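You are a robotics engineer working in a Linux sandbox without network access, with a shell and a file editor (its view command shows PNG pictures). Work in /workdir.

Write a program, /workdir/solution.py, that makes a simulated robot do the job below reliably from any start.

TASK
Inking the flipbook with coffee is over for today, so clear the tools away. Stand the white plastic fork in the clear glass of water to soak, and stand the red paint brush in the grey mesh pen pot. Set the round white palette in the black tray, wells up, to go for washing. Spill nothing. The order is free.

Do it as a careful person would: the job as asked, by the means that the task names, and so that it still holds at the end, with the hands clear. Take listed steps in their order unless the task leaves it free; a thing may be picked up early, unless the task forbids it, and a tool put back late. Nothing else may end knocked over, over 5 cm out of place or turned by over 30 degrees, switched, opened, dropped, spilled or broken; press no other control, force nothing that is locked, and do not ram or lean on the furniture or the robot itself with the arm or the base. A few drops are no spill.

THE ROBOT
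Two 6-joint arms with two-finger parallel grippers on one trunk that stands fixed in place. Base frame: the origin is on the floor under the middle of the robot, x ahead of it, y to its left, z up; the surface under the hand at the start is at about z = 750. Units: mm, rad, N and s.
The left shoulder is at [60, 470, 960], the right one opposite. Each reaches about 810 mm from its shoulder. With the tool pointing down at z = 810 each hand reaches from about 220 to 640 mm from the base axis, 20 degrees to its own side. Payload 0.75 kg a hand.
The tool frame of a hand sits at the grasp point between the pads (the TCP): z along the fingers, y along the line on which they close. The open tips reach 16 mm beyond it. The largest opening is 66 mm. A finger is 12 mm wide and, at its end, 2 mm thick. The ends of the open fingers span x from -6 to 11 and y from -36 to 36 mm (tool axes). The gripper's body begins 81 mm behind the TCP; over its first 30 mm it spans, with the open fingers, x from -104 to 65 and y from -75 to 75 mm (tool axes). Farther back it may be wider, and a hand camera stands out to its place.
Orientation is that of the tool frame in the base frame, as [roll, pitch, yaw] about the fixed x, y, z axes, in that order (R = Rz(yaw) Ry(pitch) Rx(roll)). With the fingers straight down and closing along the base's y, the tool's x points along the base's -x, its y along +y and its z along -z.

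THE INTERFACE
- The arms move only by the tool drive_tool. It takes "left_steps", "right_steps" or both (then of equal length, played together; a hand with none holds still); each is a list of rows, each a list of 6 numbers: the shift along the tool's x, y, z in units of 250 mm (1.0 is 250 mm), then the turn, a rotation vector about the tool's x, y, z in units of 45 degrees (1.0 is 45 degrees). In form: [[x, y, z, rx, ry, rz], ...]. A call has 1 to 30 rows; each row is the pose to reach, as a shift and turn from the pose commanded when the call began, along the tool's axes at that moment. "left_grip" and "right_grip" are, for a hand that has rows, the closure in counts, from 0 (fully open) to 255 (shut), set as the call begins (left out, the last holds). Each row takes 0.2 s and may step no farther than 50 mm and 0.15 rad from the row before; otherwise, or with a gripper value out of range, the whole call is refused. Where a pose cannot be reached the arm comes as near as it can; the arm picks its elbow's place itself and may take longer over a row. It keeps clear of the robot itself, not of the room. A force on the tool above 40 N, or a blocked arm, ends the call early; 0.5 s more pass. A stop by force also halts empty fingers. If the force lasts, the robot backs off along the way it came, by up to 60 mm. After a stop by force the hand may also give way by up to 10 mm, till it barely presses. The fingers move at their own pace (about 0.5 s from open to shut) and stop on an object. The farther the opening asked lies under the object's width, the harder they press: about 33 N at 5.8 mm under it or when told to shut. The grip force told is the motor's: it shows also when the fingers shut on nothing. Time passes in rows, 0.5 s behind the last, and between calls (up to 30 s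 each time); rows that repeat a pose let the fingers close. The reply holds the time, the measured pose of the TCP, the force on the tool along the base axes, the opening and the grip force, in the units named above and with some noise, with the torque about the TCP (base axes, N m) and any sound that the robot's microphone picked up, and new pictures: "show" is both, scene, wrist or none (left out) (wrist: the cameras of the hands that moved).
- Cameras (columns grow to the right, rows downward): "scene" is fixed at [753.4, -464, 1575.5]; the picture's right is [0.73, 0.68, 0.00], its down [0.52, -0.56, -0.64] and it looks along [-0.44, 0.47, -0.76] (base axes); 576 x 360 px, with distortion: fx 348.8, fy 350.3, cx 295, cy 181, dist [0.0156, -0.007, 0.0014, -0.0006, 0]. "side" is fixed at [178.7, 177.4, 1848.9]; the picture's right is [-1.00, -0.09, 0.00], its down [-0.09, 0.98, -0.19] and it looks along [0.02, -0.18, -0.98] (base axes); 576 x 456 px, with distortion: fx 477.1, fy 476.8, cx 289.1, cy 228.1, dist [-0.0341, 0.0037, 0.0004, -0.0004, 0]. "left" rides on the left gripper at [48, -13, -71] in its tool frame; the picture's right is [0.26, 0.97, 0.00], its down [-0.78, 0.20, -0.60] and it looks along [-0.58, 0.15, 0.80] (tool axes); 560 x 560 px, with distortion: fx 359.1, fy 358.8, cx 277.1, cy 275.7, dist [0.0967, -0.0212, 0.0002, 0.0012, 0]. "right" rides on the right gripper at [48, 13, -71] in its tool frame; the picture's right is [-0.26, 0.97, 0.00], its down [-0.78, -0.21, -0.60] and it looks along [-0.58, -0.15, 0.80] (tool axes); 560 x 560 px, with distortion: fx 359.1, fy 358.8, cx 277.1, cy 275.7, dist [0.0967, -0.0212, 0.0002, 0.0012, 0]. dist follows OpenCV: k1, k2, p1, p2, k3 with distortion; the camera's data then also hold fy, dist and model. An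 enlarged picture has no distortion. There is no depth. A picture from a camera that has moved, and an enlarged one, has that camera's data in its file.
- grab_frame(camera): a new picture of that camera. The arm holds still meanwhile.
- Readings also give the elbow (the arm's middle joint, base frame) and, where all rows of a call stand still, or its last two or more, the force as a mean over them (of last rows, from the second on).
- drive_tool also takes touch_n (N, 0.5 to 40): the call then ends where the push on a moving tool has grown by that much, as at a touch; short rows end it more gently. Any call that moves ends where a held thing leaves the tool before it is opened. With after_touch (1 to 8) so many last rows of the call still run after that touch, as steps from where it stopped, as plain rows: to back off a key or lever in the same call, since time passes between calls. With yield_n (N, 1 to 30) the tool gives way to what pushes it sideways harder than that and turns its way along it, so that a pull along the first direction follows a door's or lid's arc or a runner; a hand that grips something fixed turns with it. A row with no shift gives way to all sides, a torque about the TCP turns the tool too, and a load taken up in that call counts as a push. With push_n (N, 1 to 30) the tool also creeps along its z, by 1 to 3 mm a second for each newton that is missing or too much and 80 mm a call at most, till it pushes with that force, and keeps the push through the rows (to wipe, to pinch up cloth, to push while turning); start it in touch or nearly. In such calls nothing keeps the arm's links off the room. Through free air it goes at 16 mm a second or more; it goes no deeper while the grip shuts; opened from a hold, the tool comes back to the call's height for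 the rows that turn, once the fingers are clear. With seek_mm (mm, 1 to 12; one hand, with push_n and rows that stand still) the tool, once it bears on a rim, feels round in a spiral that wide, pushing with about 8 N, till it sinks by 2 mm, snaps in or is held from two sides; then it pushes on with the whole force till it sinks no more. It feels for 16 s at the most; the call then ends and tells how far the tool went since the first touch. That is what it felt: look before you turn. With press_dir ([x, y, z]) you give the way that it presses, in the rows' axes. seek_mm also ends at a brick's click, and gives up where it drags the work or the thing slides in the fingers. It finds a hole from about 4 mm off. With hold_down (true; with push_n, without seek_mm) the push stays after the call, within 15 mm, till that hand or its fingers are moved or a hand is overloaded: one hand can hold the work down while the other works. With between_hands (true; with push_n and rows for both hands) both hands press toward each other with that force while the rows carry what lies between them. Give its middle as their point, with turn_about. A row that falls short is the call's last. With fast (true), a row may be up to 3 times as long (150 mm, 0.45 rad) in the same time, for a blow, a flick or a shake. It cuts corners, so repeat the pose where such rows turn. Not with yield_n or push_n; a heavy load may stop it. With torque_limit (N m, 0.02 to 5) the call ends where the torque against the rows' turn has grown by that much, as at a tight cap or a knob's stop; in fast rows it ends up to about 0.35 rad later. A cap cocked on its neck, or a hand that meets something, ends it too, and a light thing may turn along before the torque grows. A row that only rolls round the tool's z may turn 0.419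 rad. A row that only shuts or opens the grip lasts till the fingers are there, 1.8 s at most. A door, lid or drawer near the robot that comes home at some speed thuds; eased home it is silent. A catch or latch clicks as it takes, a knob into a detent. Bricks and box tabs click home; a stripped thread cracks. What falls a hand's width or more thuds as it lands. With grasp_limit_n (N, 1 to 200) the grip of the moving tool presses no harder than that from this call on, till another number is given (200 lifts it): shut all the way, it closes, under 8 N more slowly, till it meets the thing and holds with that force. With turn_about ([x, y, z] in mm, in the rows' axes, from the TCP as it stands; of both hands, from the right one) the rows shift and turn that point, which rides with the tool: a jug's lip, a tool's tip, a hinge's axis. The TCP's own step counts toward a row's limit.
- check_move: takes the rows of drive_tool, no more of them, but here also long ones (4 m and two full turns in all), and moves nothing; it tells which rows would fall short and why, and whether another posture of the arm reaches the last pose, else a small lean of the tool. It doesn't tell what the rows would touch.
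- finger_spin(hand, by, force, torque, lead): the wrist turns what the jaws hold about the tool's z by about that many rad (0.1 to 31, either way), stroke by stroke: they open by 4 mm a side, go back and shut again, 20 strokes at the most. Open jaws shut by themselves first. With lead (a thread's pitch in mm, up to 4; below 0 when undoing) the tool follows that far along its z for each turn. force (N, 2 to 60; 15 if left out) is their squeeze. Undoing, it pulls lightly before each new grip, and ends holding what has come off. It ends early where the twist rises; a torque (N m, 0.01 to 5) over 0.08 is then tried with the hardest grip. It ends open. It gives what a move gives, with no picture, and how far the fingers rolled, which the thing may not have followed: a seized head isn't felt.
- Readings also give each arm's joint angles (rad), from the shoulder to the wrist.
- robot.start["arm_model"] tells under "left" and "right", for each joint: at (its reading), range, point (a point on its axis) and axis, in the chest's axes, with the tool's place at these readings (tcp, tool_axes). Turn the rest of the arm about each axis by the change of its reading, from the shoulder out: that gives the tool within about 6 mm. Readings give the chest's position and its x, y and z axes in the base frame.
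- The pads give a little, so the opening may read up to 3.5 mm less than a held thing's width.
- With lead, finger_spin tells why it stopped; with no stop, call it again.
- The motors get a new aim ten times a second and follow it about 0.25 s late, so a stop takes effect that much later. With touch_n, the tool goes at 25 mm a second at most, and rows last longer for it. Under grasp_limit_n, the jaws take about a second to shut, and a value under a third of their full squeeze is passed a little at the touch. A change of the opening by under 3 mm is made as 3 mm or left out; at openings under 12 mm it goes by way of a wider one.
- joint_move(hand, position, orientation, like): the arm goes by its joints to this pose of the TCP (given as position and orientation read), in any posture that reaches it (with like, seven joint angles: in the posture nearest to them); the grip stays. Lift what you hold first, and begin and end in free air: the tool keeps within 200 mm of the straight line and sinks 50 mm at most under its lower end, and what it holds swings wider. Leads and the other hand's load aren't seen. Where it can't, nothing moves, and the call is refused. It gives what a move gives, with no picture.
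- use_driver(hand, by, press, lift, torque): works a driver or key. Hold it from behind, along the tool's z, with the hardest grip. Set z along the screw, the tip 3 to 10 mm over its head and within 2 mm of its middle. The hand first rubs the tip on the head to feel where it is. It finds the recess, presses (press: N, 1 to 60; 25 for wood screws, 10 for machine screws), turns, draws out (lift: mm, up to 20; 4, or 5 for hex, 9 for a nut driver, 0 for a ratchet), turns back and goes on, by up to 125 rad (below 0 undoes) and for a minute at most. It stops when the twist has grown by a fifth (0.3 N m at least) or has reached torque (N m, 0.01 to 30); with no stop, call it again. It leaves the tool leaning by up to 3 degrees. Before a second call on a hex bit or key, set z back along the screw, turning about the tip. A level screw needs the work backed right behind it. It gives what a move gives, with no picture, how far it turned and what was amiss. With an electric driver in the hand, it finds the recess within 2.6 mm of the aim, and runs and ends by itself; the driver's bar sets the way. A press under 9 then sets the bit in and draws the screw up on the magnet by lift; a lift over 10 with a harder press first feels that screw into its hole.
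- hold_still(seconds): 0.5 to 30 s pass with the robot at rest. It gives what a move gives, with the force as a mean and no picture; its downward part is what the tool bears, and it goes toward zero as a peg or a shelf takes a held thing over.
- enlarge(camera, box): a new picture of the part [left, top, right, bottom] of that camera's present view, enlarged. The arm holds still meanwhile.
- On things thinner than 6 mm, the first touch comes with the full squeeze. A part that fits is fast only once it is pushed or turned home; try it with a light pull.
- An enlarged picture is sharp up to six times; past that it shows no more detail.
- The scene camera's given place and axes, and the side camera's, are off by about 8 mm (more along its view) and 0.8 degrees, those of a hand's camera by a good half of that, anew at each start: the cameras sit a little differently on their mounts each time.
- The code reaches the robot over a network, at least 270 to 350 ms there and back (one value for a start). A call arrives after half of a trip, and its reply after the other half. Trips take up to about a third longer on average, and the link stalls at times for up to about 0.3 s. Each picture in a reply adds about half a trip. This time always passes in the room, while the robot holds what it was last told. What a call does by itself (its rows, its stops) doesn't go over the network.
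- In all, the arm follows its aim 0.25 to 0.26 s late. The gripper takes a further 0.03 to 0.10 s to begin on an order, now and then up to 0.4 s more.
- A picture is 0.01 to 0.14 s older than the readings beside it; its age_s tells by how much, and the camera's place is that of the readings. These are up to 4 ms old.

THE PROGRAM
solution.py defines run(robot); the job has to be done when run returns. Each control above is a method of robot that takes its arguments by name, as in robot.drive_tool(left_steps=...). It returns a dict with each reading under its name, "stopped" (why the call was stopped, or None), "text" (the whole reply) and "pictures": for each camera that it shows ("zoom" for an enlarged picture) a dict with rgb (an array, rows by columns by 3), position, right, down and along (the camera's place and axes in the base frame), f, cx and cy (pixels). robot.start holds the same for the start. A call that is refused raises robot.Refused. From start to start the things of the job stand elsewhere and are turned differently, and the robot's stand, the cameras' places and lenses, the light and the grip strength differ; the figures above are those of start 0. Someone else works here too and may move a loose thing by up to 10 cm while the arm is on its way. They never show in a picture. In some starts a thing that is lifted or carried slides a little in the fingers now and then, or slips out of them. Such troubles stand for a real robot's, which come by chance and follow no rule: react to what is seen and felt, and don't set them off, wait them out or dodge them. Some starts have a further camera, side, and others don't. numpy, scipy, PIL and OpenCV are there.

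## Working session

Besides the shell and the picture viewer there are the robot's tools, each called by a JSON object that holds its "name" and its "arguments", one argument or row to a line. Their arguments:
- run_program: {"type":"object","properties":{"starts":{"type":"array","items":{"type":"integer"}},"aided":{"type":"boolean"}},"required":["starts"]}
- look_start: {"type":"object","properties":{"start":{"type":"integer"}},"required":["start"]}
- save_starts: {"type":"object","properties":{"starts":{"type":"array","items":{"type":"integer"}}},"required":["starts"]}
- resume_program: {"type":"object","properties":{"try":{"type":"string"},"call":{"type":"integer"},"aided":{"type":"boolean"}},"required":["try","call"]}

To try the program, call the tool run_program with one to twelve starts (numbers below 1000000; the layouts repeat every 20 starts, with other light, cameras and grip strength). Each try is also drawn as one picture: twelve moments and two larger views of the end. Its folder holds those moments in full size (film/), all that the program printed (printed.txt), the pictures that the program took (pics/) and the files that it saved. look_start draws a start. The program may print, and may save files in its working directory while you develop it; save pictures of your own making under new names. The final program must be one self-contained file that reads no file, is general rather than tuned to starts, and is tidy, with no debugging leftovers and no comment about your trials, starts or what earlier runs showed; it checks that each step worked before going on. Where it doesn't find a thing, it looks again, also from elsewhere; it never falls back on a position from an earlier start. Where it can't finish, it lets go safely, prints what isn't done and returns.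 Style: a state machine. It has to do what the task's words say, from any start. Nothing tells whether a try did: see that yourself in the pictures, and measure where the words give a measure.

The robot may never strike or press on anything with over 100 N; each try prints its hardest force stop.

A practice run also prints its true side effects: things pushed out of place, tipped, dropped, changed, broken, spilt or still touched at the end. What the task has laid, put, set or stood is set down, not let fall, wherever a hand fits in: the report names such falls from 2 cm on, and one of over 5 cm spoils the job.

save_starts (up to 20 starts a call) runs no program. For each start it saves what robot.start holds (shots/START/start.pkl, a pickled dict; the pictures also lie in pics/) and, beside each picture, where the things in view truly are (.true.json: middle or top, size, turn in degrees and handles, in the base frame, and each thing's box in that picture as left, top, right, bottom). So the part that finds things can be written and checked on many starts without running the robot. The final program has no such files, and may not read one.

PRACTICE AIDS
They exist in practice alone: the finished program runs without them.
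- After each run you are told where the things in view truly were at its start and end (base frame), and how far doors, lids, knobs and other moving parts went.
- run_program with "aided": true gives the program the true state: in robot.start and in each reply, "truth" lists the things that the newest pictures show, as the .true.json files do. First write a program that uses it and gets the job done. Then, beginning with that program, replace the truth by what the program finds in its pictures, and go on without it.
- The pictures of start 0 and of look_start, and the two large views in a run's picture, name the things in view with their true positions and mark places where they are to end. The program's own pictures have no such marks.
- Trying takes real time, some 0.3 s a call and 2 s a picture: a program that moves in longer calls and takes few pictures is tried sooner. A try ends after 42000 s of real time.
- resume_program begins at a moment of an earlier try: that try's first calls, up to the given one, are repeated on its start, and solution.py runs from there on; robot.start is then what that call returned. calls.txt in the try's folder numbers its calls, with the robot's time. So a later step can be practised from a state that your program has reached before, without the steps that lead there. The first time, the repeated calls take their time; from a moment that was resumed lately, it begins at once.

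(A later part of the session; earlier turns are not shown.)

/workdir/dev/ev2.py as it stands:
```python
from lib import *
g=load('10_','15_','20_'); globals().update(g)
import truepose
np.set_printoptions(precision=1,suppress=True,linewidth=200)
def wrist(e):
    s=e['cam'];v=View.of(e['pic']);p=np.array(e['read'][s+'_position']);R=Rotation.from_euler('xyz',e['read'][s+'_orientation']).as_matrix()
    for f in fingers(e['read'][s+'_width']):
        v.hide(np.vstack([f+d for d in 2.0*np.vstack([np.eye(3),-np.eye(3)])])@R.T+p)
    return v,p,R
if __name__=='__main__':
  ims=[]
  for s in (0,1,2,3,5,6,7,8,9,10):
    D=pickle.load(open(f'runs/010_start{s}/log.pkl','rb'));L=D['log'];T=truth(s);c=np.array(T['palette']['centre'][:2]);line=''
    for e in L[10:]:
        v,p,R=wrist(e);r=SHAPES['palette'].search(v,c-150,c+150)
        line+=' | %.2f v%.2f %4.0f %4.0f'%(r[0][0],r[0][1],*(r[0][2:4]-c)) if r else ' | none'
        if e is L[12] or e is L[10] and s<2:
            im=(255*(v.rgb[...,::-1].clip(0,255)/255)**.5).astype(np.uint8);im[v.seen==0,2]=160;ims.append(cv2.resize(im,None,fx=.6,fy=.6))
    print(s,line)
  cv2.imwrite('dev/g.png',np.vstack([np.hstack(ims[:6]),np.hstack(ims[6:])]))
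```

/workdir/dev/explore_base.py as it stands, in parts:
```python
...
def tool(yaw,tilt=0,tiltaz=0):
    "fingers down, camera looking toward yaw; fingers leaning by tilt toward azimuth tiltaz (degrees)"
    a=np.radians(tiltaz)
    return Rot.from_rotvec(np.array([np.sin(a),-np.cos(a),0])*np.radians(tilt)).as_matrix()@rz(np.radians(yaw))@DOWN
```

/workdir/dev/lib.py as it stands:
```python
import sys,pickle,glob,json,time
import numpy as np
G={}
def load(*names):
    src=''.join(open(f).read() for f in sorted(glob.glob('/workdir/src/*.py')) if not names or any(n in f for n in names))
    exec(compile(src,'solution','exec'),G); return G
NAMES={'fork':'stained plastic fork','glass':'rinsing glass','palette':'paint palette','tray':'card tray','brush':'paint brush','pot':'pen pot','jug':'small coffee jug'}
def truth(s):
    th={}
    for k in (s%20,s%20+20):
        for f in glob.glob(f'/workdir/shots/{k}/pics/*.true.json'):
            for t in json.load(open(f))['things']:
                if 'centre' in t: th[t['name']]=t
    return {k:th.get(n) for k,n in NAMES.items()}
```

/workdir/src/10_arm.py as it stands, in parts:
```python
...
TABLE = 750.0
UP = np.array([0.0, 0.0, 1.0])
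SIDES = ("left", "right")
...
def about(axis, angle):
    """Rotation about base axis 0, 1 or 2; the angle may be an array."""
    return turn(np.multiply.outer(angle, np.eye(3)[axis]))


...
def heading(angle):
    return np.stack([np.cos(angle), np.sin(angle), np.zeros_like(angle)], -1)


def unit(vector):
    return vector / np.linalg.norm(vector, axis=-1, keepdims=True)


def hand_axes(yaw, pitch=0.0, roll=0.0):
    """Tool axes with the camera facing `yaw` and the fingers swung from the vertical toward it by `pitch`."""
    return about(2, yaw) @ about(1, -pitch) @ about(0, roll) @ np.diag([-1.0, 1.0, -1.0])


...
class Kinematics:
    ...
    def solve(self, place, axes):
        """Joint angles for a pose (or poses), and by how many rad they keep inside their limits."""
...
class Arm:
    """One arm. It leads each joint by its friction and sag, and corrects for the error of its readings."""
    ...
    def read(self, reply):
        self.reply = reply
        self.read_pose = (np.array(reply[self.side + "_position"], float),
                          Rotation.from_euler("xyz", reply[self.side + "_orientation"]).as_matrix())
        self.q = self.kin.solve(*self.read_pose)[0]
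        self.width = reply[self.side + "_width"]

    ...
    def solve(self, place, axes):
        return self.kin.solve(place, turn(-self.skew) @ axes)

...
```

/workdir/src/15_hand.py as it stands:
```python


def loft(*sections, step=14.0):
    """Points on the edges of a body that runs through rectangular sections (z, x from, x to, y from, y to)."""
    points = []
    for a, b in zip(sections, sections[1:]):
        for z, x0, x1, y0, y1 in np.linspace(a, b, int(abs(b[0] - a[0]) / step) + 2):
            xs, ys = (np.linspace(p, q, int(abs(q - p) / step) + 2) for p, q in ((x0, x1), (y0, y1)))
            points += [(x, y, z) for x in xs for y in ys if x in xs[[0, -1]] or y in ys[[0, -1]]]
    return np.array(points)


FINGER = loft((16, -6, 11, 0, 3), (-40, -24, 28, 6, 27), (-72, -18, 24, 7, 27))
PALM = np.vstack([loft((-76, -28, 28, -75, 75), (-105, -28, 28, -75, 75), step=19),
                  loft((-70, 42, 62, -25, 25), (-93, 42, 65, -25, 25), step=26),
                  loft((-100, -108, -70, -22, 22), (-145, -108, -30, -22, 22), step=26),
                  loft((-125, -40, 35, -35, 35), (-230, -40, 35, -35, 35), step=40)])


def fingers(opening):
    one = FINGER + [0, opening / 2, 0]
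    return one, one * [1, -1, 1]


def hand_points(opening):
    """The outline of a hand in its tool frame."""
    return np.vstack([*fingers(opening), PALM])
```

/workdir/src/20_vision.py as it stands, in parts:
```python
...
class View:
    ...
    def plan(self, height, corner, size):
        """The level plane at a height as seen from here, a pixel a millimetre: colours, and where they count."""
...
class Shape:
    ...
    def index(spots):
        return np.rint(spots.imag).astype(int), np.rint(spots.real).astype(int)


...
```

```bash
cd /workdir; python - <<'E'
s=open('src/15_hand.py').read()
a=s.index('PALM = ')
s=s[:a]+'''PALM = (loft((-76, -28, 28, -75, 75), (-105, -28, 28, -75, 75), step=19),
        loft((-70, 42, 62, -25, 25), (-93, 42, 65, -25, 25), step=26),
        loft((-100, -108, -70, -22, 22), (-145, -108, -30, -22, 22), step=26),
        loft((-125, -40, 35, -35, 35), (-230, -40, 35, -35, 35), step=40))


def hand_parts(opening):
    """The two fingers and the other parts of a hand, as points in its tool frame."""
    finger = FINGER + [0, opening / 2, 0]
    return (finger, finger * [1, -1, 1]) + PALM


def carried(points, place, axes):
    """Tool-frame points in the base frame, for one pose or many."""
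    return points @ np.swapaxes(axes, -1, -2) + place[..., None, :]


def tip_depth(pitch):
    """How far the fingertips reach below the TCP."""
    return 16 * np.cos(pitch) + 6 * np.abs(np.sin(pitch))
'''
open('src/15_hand.py','w').write(s)
E
sed -i "s/for f in fingers(e\['read'\]\[s+'_width'\])/for f in hand_parts(e['read'][s+'_width'])[:2]/" dev/ev2.py
cat > src/30_plan.py <<'E'


# ---------------------------------------------------------------- the desk and the plans

Stick = namedtuple("Stick", "cup half grip widths opening")
STICKS = {"fork": Stick("glass", 76.0, 124.0, (2.0, 17.0), 34.0), "brush": Stick("pot", 92.5, 114.0, (3.5, 9.0), 28.0)}
POSTS = {"pot": (42.0, 99.0), "glass": (41.0, 93.0), "jug": (33.0, 81.0), "palette": (80.0, 14.0)}
CUP_FLOOR = TABLE + 7.0
TRAY_FLOOR = TABLE + 4.0
TRAY_INSIDE = np.array([165.0, 120.0])
PAD = np.array([1.0, 0.0, 13.0])
RING = 59.0
LEAN = np.radians(25.0)
COMPASS = np.radians(np.arange(0.0, 360.0, 10.0))


class Desk:
    """Where the things are. A stick's yaw points to the end that goes down into its cup."""

    def __init__(self):
        self.places, self.yaws, self.standing = {}, {}, {}

    def posts(self):
        """Everything but the tray as upright cylinders: (name, place, radius, top)."""
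        for name, place in self.places.items():
            if name in POSTS:
                yield name, place, POSTS[name][0], TABLE + POSTS[name][1]
            if name == "jug":
                yield name, place + 44 * heading(self.yaws[name]), 18.0, TABLE + 72
            if name in STICKS:
                for along in np.linspace(-1, 1, 11) * STICKS[name].half:
                    yield name, place + along * heading(self.yaws[name]), 8.0, TABLE + 10
        for name, (foot, top) in self.standing.items():
            for point in np.linspace(foot, top, 9)[5:]:
                yield name, point, 18.0, point[2] + 8

    def in_tray(self, points):
        """Points along and across the tray, from its middle."""
        return ((points - self.places["tray"]) @ about(2, self.yaws["tray"]))[..., :2]

    def clearance(self, points, ignore=()):
        """How far a set of points (or each of many) keeps from the things, the robot's platform and the wall."""
        x, y, z = np.moveaxis(points.astype(np.float32), -1, 0)
        gaps = [(x - 177.0, 834.0), (790.0 - x, 3000.0)]
        gaps += [(np.hypot(x - place[0], y - place[1]) - radius, top)
                 for name, place, radius, top in self.posts() if name not in ignore]
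        if "tray" in self.places and "tray" not in ignore:
            gaps.append((np.abs((np.abs(self.in_tray(points)) - TRAY_INSIDE - 4).max(-1)) - 4, TABLE + 66))
        return np.min([np.where(np.minimum(out, z - top) > 0, np.hypot(out, z - top), np.maximum(out, z - top)).min(-1)
                       for out, top in gaps], axis=0)


def cost_of(desk, arm, places, axes, points, ignore=(), margin=0.0):
    """What speaks against each pose: little room in the joints or around the points, and the way there."""
    q, room = arm.solve(places, axes)
    cost, able = np.full(room.shape, np.inf), room > 0
    axes = np.broadcast_to(axes, room.shape + (3, 3))
    clear = desk.clearance(carried(points, places[able], axes[able]), ignore) - margin
    cost[able] = np.where(clear > 1, np.exp((10 - np.maximum(clear, 0)) / 8), np.inf)
    return cost + np.exp(-np.maximum(room, 0) / 0.1) + 0.04 * np.linalg.norm(q - arm.q, axis=-1)


def cheapest(cost):
    return np.unravel_index(cost.argmin(), cost.shape)


class StickHold:
    """A stick between the pads, at an angle to the tool's -x and with a length down to its tip."""

    def __init__(self, name, angle, length):
        self.name, self.angle, self.length = name, angle, length
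        self.way = np.array([-np.cos(angle), 0.0, np.sin(angle)])
        self.tip = PAD + length * self.way
        self.points = np.linspace(self.tip, self.tip - 2 * STICKS[name].half * self.way, 13)
        self.opening, self.widths = STICKS[name].opening, STICKS[name].widths

    def on_table(self, place, yaw):
        """The hand's pose with the stick lying at this place and yaw, and the fingertips on the table."""
        axes = hand_axes(yaw, self.angle)
        pad = place + (STICKS[self.name].half - self.length) * heading(yaw)
        return (pad - axes @ PAD) * [1, 1, 0] + (TABLE + tip_depth(self.angle)) * UP, axes

    def in_cup(self, cup, yaw):
        """The hand's pose with the stick leaning through the middle of the cup, its tip just over the floor."""
        axes = hand_axes(yaw, self.angle + LEAN - np.pi / 2)
        tip = cup * [1, 1, 0] + 43 * np.tan(LEAN) * heading(yaw) + (CUP_FLOOR + 3) * UP
        return tip - axes @ self.tip, axes

    def at_rest(self, cup, yaw):
        """Foot and top of the stick once it has sunk against the cup's rim."""
        foot = cup * [1, 1, 0] + 30 * heading(yaw) + CUP_FLOOR * UP
        return foot, foot + 2 * STICKS[self.name].half * unit(88 * UP - 66 * heading(yaw))

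    def pick(self, desk, arm):
        """The cost of the best way to take the stick, and the hand's yaw for it."""
        askew = np.radians([0.0, -8.0, 8.0, -15.0, 15.0])
        yaws = desk.yaws[self.name] + askew
        places, axes = self.at_thing(desk, yaws)
        hand = np.vstack(hand_parts(self.opening))
        cost = cost_of(desk, arm, places, axes, hand, [self.name]) + 6 * np.abs(askew)
        cost[arm.solve(places + 35 * UP, axes)[1] < -0.05] = np.inf
        return cost.min(), askew[cost.argmin()]

    def at_thing(self, desk, yaw):
        middle = desk.places[self.name] + (STICKS[self.name].half - self.length) * (heading(desk.yaws[self.name]) - heading(yaw))
        return self.on_table(middle, yaw)

    def drop(self, desk, arm):
        """The cost of the best way to stand the stick in its cup, and the hand's yaw for it."""
        cup = STICKS[self.name].cup
        places, axes = self.in_cup(desk.places[cup], COMPASS)
        hand = np.vstack(hand_parts(self.opening))
        cost = cost_of(desk, arm, places, axes, hand, [self.name, cup], 6.0)
        for rise in (60.0, 125.0):
            cost += cost_of(desk, arm, places + rise * UP, axes, hand, [self.name, cup]) / 2
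        tops = np.array([self.at_rest(desk.places[cup], yaw)[1] for yaw in COMPASS])
        for other in {"glass", "pot", "tray"} - {cup}:
            away = np.linalg.norm((tops - desk.places[other])[:, :2], axis=1) - 120 * (other == "tray")
            cost += np.exp((60 - away) / 35)
        return cost.min(), COMPASS[cost.argmin()]


class PaletteHold:
    """The palette's ring of wells between the fingers, with its middle to one side of the tool."""

    name, opening, widths = "palette", 66.0, (35.0, 47.0)

    def __init__(self, pitch, side):
        self.angle, self.side = pitch, side
        flat = RING * side * np.array([0.0, 1.0, 0.0]) + 80 * heading(COMPASS) + (6 - tip_depth(pitch)) * UP
        self.points = flat @ hand_axes(0.0, pitch)

    def on_table(self, place, yaw):
        axes = hand_axes(yaw, self.angle)
        return (place - RING * self.side * axes[..., 1]) * [1, 1, 0] + (TABLE + tip_depth(self.angle)) * UP, axes

    def at_thing(self, desk, yaw):
        return self.on_table(desk.places["palette"], yaw)

    def costs(self, desk, arm, middles, rise):
        """The cost of having the hand at the palette, for each place of its middle and each yaw."""
        places, axes = self.on_table(middles[:, None], COMPASS)
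        cost = cost_of(desk, arm, places, axes, np.vstack(hand_parts(self.opening)), ["palette"])
        return np.where(arm.solve(places + rise * UP, axes)[1] < -0.05, np.inf, cost)

    def pick(self, desk, arm):
        cost = self.costs(desk, arm, desk.places["palette"][None], 35.0)[0]
        return cost.min(), COMPASS[cost.argmin()]

    def drop(self, desk, arm):
        """The cost of the best way to set the palette in the tray, and its place and the hand's yaw for it."""
        offsets = np.array([(u, v, 0.0) for u in (-55, -28, 0, 28, 55) for v in (-15, 0, 15)])
        middles = desk.places["tray"] + offsets @ about(2, desk.yaws["tray"]).T
        gaps = (TRAY_INSIDE - 80 - np.abs(offsets[:, :2])).min(1)
        cost = self.costs(desk, arm, middles, 110.0) + np.exp((20 - gaps[:, None]) / 10)
        spot, yaw = cheapest(cost)
        return cost.min(), middles[spot], COMPASS[yaw]


Plan = namedtuple("Plan", "cost arm hold yaw")


def plan_stick(desk, arms, name):
    plans = []
    for arm in arms:
        for pitch in (20.0, 12.0, 4.0, 28.0):
            hold = StickHold(name, np.radians(pitch), STICKS[name].grip)
            cost, askew = hold.pick(desk, arm)
            plans.append(Plan(cost + hold.drop(desk, arm)[0] + abs(pitch - 18) / 25, arm, hold, askew))
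    return min(plans, key=lambda plan: plan.cost)


def plan_palette(desk, arms):
    plans = []
    for arm in arms:
        for pitch in (0.0, 12.0, 22.0, 30.0, 37.0):
            for side in (-1, 1):
                hold = PaletteHold(np.radians(pitch), side)
                cost, yaw = hold.pick(desk, arm)
                if np.isfinite(cost):
                    plans.append(Plan(cost + hold.drop(desk, arm)[0] + (pitch / 40) ** 2, arm, hold, yaw))
    return min(plans, key=lambda plan: plan.cost, default=Plan(np.inf, None, None, None))
E
sed -i '1i from collections import namedtuple\n' src/10_arm.py
cat > dev/pl1.py <<'E'
from lib import *
g=load('10_','15_','20_','30_'); globals().update(g)
np.set_printoptions(precision=0,suppress=True,linewidth=200)
class Rb: pass
def world(s):
    r=Rb();r.start=pickle.load(open(f'shots/{s}/start.pkl','rb'));arms=[Arm(r,k) for k in SIDES]
    for a in arms: a.q=a.solve(np.array([260,-470*a.kin.sign,1080.]),hand_axes(0.))[0]
    T=truth(s);d=Desk()
    T['jug']=dict(centre=[T['tray']['centre'][0]+190-6,T['tray']['centre'][1]-470+14,0],yaw=-65)
    for n,t in T.items(): d.places[n]=np.array([*t['centre'][:2],750.]);d.yaws[n]=np.radians(t['yaw']+180*(n=='fork'))
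    return d,arms
if __name__=='__main__':
  for s in range(20):
    d,arms=world(s);line=f'{s:2d}';t=time.time()
    for n in('fork','brush'):
        p=plan_stick(d,arms,n);c,y=p.hold.drop(d,p.arm);pl,ax=p.hold.at_thing(d,d.yaws[n]+p.yaw)
        cl=d.clearance(carried(np.vstack(hand_parts(p.hold.opening)),pl,ax),[n])
        pl,ax=p.hold.in_cup(d.places[STICKS[n].cup],y);H=carried(np.vstack(hand_parts(p.hold.opening)),pl,ax)
        line+=' | %s %.1f %s p%2.0f a%3.0f cl%3.0f drop %.1f y%3.0f cl%3.0f/%2.0f'%(n[0],p.cost,p.arm.side[0],np.degrees(p.hold.angle),np.degrees(p.yaw),cl,c,np.degrees(y),d.clearance(H,[n,STICKS[n].cup]),d.clearance(H,[n]))
        del d.places[n];d.standing[n]=p.hold.at_rest(d.places[STICKS[n].cup],y)
    p=plan_palette(d,arms)
    if np.isfinite(p.cost):
        c,m,y=p.hold.drop(d,p.arm);line+=' | %.1f %s p%2.0f s%2d y%3.0f drop %.1f %s y%3.0f'%(p.cost,p.arm.side[0],np.degrees(p.hold.angle),p.hold.side,np.degrees(p.yaw),c,m[:2]-d.places['tray'][:2],np.degrees(y))
    print(line,'%.1fs'%(time.time()-t))
E
python dev/pl1.py
```

```text
Traceback (most recent call last):
  File "/workdir/dev/pl1.py", line 21, in <module>
    p=plan_palette(d,arms)
  File "solution", line 665, in plan_palette
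  File "solution", line 633, in pick
  File "solution", line 629, in costs
  File "solution", line 541, in cost_of
  File "solution", line 127, in solve
  File "solution", line 86, in solve
  File "solution", line 22, in about
  File "solution", line 17, in turn
  File "scipy/spatial/transform/_rotation.pyx", line 1280, in scipy.spatial.transform._rotation.Rotation.from_rotvec
ValueError: Expected `rot_vec` to have shape (3,) or (N, 3), got (1, 36, 3)
```

```bash
cd /workdir && ls -la . src dev && cat src/10_arm.py && cat src/15_hand.py
```

```text
.:
total 48
drwxr-xr-x  8 agent agent  4096 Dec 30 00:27 .
drwxr-xr-x 22 root  root   4096 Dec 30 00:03 ..
drwxr-xr-x  2 agent agent  4096 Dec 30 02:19 dev
drwxr-xr-x  2 agent agent  4096 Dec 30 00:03 pics
drwxr-xr-x 20 agent agent  4096 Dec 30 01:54 runs
drwxr-xr-x 42 agent agent  4096 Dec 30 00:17 shots
-rw-r--r--  1 agent agent 11499 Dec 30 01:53 solution.py
drwxr-xr-x  2 agent agent  4096 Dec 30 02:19 src
drwxr-xr-x  3 agent agent  4096 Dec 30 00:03 start0

dev:
total 22172
drwxr-xr-x 2 agent agent    4096 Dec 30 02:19 .
drwxr-xr-x 8 agent agent    4096 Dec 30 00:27 ..
-rw-r--r-- 1 agent agent    1469 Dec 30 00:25 boxfit.py
-rw-r--r-- 1 agent agent    1262 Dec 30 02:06 ev1.py
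-rw-r--r-- 1 agent agent    1111 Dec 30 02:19 ev2.py
-rw-r--r-- 1 agent agent    1817 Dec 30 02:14 ev3.py
-rw-r--r-- 1 agent agent     750 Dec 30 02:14 ev4.py
-rw-r--r-- 1 agent agent    1901 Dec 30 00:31 explore2.py
-rw-r--r-- 1 agent agent    3903 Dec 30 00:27 explore_base.py
-rw-r--r-- 1 agent agent 3658582 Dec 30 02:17 g.png
-rw-r--r-- 1 agent agent 1727386 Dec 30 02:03 g2.png
-rw-r--r-- 1 agent agent     559 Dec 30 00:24 grid.py
-rw-r--r-- 1 agent agent     693 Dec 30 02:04 lib.py
-rw-r--r-- 1 agent agent 3691073 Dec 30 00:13 m1.png
-rw-r--r-- 1 agent agent 2546823 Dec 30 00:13 m2.png
-rw-r--r-- 1 agent agent 3494963 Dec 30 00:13 m3.png
-rw-r--r-- 1 agent agent 2363739 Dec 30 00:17 m4.png
-rw-r--r-- 1 agent agent     622 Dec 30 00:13 mont.py
-rw-r--r-- 1 agent agent    1631 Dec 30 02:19 pl1.py
-rw-r--r-- 1 agent agent    1085 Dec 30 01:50 rect.py
-rw-r--r-- 1 agent agent     617 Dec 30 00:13 tab.py
-rw-r--r-- 1 agent agent  399720 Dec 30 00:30 tp_00.png
-rw-r--r-- 1 agent agent  361582 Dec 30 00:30 tp_01.png
-rw-r--r-- 1 agent agent  371856 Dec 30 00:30 tp_02.png
-rw-r--r-- 1 agent agent  390770 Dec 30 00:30 tp_03.png
-rw-r--r-- 1 agent agent  394584 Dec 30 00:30 tp_04.png
-rw-r--r-- 1 agent agent  405908 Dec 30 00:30 tp_05.png
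-rw-r--r-- 1 agent agent  378211 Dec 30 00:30 tp_06.png
-rw-r--r-- 1 agent agent  428047 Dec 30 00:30 tp_07.png
-rw-r--r-- 1 agent agent  416868 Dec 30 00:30 tp_08.png
-rw-r--r-- 1 agent agent  396800 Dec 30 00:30 tp_09.png
-rw-r--r-- 1 agent agent  389952 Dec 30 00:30 tp_10.png
-rw-r--r-- 1 agent agent  370132 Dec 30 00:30 tp_11.png
-rw-r--r-- 1 agent agent  398650 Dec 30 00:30 tp_12.png
-rw-r--r-- 1 agent agent    4758 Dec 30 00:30 truepose.py
-rw-r--r-- 1 agent agent    1595 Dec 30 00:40 xtools.py

src:
total 48
drwxr-xr-x 2 agent agent  4096 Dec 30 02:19 .
drwxr-xr-x 8 agent agent  4096 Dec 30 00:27 ..
-rw-r--r-- 1 agent agent  8065 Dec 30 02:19 10_arm.py
-rw-r--r-- 1 agent agent  1414 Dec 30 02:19 15_hand.py
-rw-r--r-- 1 agent agent 13988 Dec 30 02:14 20_vision.py
-rw-r--r-- 1 agent agent  8931 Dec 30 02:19 30_plan.py
from collections import namedtuple

import cv2
import numpy as np
from scipy.optimize import least_squares
from scipy.spatial.transform import Rotation

TABLE = 750.0
UP = np.array([0.0, 0.0, 1.0])
SIDES = ("left", "right")


# ---------------------------------------------------------------- geometry

def turn(vector):
    """Rotation matrix (or matrices) of a rotation vector."""
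    return Rotation.from_rotvec(vector).as_matrix()


def about(axis, angle):
    """Rotation about base axis 0, 1 or 2; the angle may be an array."""
    return turn(np.multiply.outer(angle, np.eye(3)[axis]))


def turn_vector(matrix):
    return Rotation.from_matrix(matrix).as_rotvec()


def heading(angle):
    return np.stack([np.cos(angle), np.sin(angle), np.zeros_like(angle)], -1)


def unit(vector):
    return vector / np.linalg.norm(vector, axis=-1, keepdims=True)


def hand_axes(yaw, pitch=0.0, roll=0.0):
    """Tool axes with the camera facing `yaw` and the fingers swung from the vertical toward it by `pitch`."""
    return about(2, yaw) @ about(1, -pitch) @ about(0, roll) @ np.diag([-1.0, 1.0, -1.0])


# ---------------------------------------------------------------- the arms

class Kinematics:
    """Closed-form kinematics of one arm, sized from the robot's own model."""

    FLANGE = np.array([[0.0, 0.0, 1.0], [0.0, 1.0, 0.0], [-1.0, 0.0, 0.0]])
    REACH = 580.0

    def __init__(self, start, side):
        model = start["arm_model"][side]
        points = np.array(model["point"])
        upper = points[3] - points[1]
        self.sign = 1.0 if side == "right" else -1.0
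        self.shoulder = points[1] + start["chest position"]
        self.upper = np.linalg.norm(upper)
        self.fore = np.linalg.norm(points[5] - points[3])
        self.hand = np.linalg.norm(model["tcp"] - points[5])
        self.crook = np.arctan2(upper @ heading(self.sign * model["at"][0]), upper[2]) - model["at"][1]
        self.low, self.high = np.delete(model["range"], 2, 0).T + [[0.15], [-0.15]]
        self.low[3:5], self.high[3] = (-2.2, 0.3), 2.2

    def links(self, q):
        """Elbow, wrist, TCP and tool axes for joint angles q."""
        q = np.moveaxis(np.asarray(q), -1, 0)
        waist = about(2, self.sign * q[0])
        elbow = self.shoulder + self.upper * (waist @ about(1, q[1] + self.crook))[..., 2]
        forearm = waist @ about(1, q[1] + q[2] - np.pi / 2)
        wrist = elbow + self.fore * forearm[..., 0]
        axes = forearm @ about(0, self.sign * q[3]) @ about(1, q[4]) @ about(0, self.sign * q[5]) @ self.FLANGE
        return elbow, wrist, wrist + self.hand * axes[..., 2], axes

    def pose(self, q):
        return self.links(q)[2:]

    def solve(self, place, axes):
        """Joint angles for a pose (or poses), and by how many rad they keep inside their limits."""
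        wrist = place - self.hand * axes[..., 2] - self.shoulder
        axes = np.broadcast_to(axes, wrist.shape + (3,))
        span = np.linalg.norm(wrist, axis=-1)
        a, b, c = self.upper, self.fore, np.clip(span, 100.0, self.upper + self.fore - 1.0)
        waist = np.arctan2(wrist[..., 1], wrist[..., 0])
        shoulder = (np.arctan2(np.hypot(wrist[..., 0], wrist[..., 1]), wrist[..., 2])
                    - np.arccos((a * a + c * c - b * b) / (2 * a * c)) - self.crook)
        elbow = np.arccos((c * c - a * a - b * b) / (2 * a * b)) + self.crook
        forearm = about(2, waist) @ about(1, shoulder + elbow - np.pi / 2)
        m = np.swapaxes(forearm, -1, -2) @ axes @ self.FLANGE.T
        q = np.stack([self.sign * waist, shoulder, elbow,
                      self.sign * np.arctan2(m[..., 1, 0], -m[..., 2, 0]),
                      np.arccos(np.clip(m[..., 0, 0], -1, 1)),
                      self.sign * np.arctan2(m[..., 0, 1], m[..., 0, 2])], -1)
        room = np.minimum(q - self.low, self.high - q).min(-1)
        return q, np.minimum(room, (self.REACH - span) / 100.0)


class Arm:
    """One arm. It leads each joint by its friction and sag, and corrects for the error of its readings."""

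    FRICTION = np.array([0.002, 0.018, 0.007, 0.003, 0.003, 0.003])
    OPENING = 66.0

    def __init__(self, robot, side):
        self.robot, self.side = robot, side
        self.kin = Kinematics(robot.start, side)
        self.skew = np.zeros(3)
        self.sag = np.zeros(6)
        self.way = np.zeros(6)
        self.read(robot.start)
        self.aim = self.read_pose

    def read(self, reply):
        self.reply = reply
        self.read_pose = (np.array(reply[self.side + "_position"], float),
                          Rotation.from_euler("xyz", reply[self.side + "_orientation"]).as_matrix())
        self.q = self.kin.solve(*self.read_pose)[0]
        self.width = reply[self.side + "_width"]

    @property
    def place(self):
        return self.read_pose[0]

    @property
    def axes(self):
        return turn(self.skew) @ self.read_pose[1]

    def solve(self, place, axes):
        return self.kin.solve(place, turn(-self.skew) @ axes)

    def send(self, poses, **options):
        """Command these poses, one a row. Returns why the robot stopped, or None."""
        for first in range(0, len(poses), 30):
            part = poses[first:first + 30]
            place, axes = self.aim
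            rows = [np.r_[axes.T @ (p - place) / 250.0, turn_vector(axes.T @ r) / (np.pi / 4)].tolist()
                    for p, r in part]
            reply = self.robot.drive_tool(**{self.side + "_steps": rows}, **options)
            self.read(reply)
            self.aim = part[-1]
            if reply["stopped"]:
                self.aim, self.way = self.read_pose, np.zeros(6)
                return reply["stopped"]
        return None

    def follow(self, path, free=True):
        """Go through these joint angles. In free air the lag that is left tells the sag."""
        poses, last, moved = [], self.q, np.zeros(6)
        for q in path:
            way = np.where(np.abs(q - last) > 3e-4, np.sign(q - last), self.way)
            moved = np.where(way == self.way, moved, 0.0) + np.abs(q - last)
            self.way, last = way, q
            poses += self.rows_to(poses[-1] if poses else self.aim, self.kin.pose(q + self.sag + way * self.FRICTION))
        stopped = self.send(poses + poses[-1:])
        if free and not stopped:
            self.sag = np.clip(self.sag + path[-1] - self.q, -0.04, 0.04)
        return stopped

    @staticmethod
    def rows_to(start, end, step=45.0, swing=0.14):
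        """Poses along the straight way from start to end, no farther apart than step and swing."""
        shift, spin = end[0] - start[0], turn_vector(end[1] @ start[1].T)
        count = int(max(np.linalg.norm(shift) / step, np.linalg.norm(spin) / swing)) + 1
        return [(start[0] + shift * k / count, turn(spin * k / count) @ start[1]) for k in range(1, count + 1)]

    def glide(self, place, axes=None, step=15.0, free=True):
        """Go along a straight line."""
        poses = self.rows_to((self.place, self.axes), (place, self.axes if axes is None else axes), step, 0.08)
        return self.follow([self.solve(*pose)[0] for pose in poses], free)

    def settle(self, place, axes, within=2.0, step=15.0):
        """Go along a straight line and trim what is left of the error."""
        for _ in range(4):
            stopped = self.glide(place, axes, step)
            if stopped or np.linalg.norm(self.place - place) < within:
                return stopped
        return None

    def swing(self, q, pace=0.11):
        """Go by the joints, easing in and out."""
        travel = np.abs(q - self.q)
        count = int(1.4 * max(np.linalg.norm(travel) / pace, np.linalg.norm(travel[:3]) * 2.0 / pace)) + 1
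        shares = (1 - np.cos(np.linspace(0, np.pi, count + 1)[1:])) / 2
        return self.follow([self.q + (q - self.q) * share for share in shares])

    def grip(self, opening, force=200):
        counts = int(round(np.clip(255 * (1 - opening / self.OPENING), 0, 255)))
        return self.send([self.aim] * 3, **{self.side + "_grip": counts, "grasp_limit_n": force})


def loft(*sections, step=14.0):
    """Points on the edges of a body that runs through rectangular sections (z, x from, x to, y from, y to)."""
    points = []
    for a, b in zip(sections, sections[1:]):
        for z, x0, x1, y0, y1 in np.linspace(a, b, int(abs(b[0] - a[0]) / step) + 2):
            xs, ys = (np.linspace(p, q, int(abs(q - p) / step) + 2) for p, q in ((x0, x1), (y0, y1)))
            points += [(x, y, z) for x in xs for y in ys if x in xs[[0, -1]] or y in ys[[0, -1]]]
    return np.array(points)


FINGER = loft((16, -6, 11, 0, 3), (-40, -24, 28, 6, 27), (-72, -18, 24, 7, 27))
PALM = (loft((-76, -28, 28, -75, 75), (-105, -28, 28, -75, 75), step=19),
        loft((-70, 42, 62, -25, 25), (-93, 42, 65, -25, 25), step=26),
        loft((-100, -108, -70, -22, 22), (-145, -108, -30, -22, 22), step=26),
        loft((-125, -40, 35, -35, 35), (-230, -40, 35, -35, 35), step=40))


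def hand_parts(opening):
    """The two fingers and the other parts of a hand, as points in its tool frame."""
    finger = FINGER + [0, opening / 2, 0]
    return (finger, finger * [1, -1, 1]) + PALM


def carried(points, place, axes):
    """Tool-frame points in the base frame, for one pose or many."""
    return points @ np.swapaxes(axes, -1, -2) + place[..., None, :]


def tip_depth(pitch):
    """How far the fingertips reach below the TCP."""
    return 16 * np.cos(pitch) + 6 * np.abs(np.sin(pitch))
```

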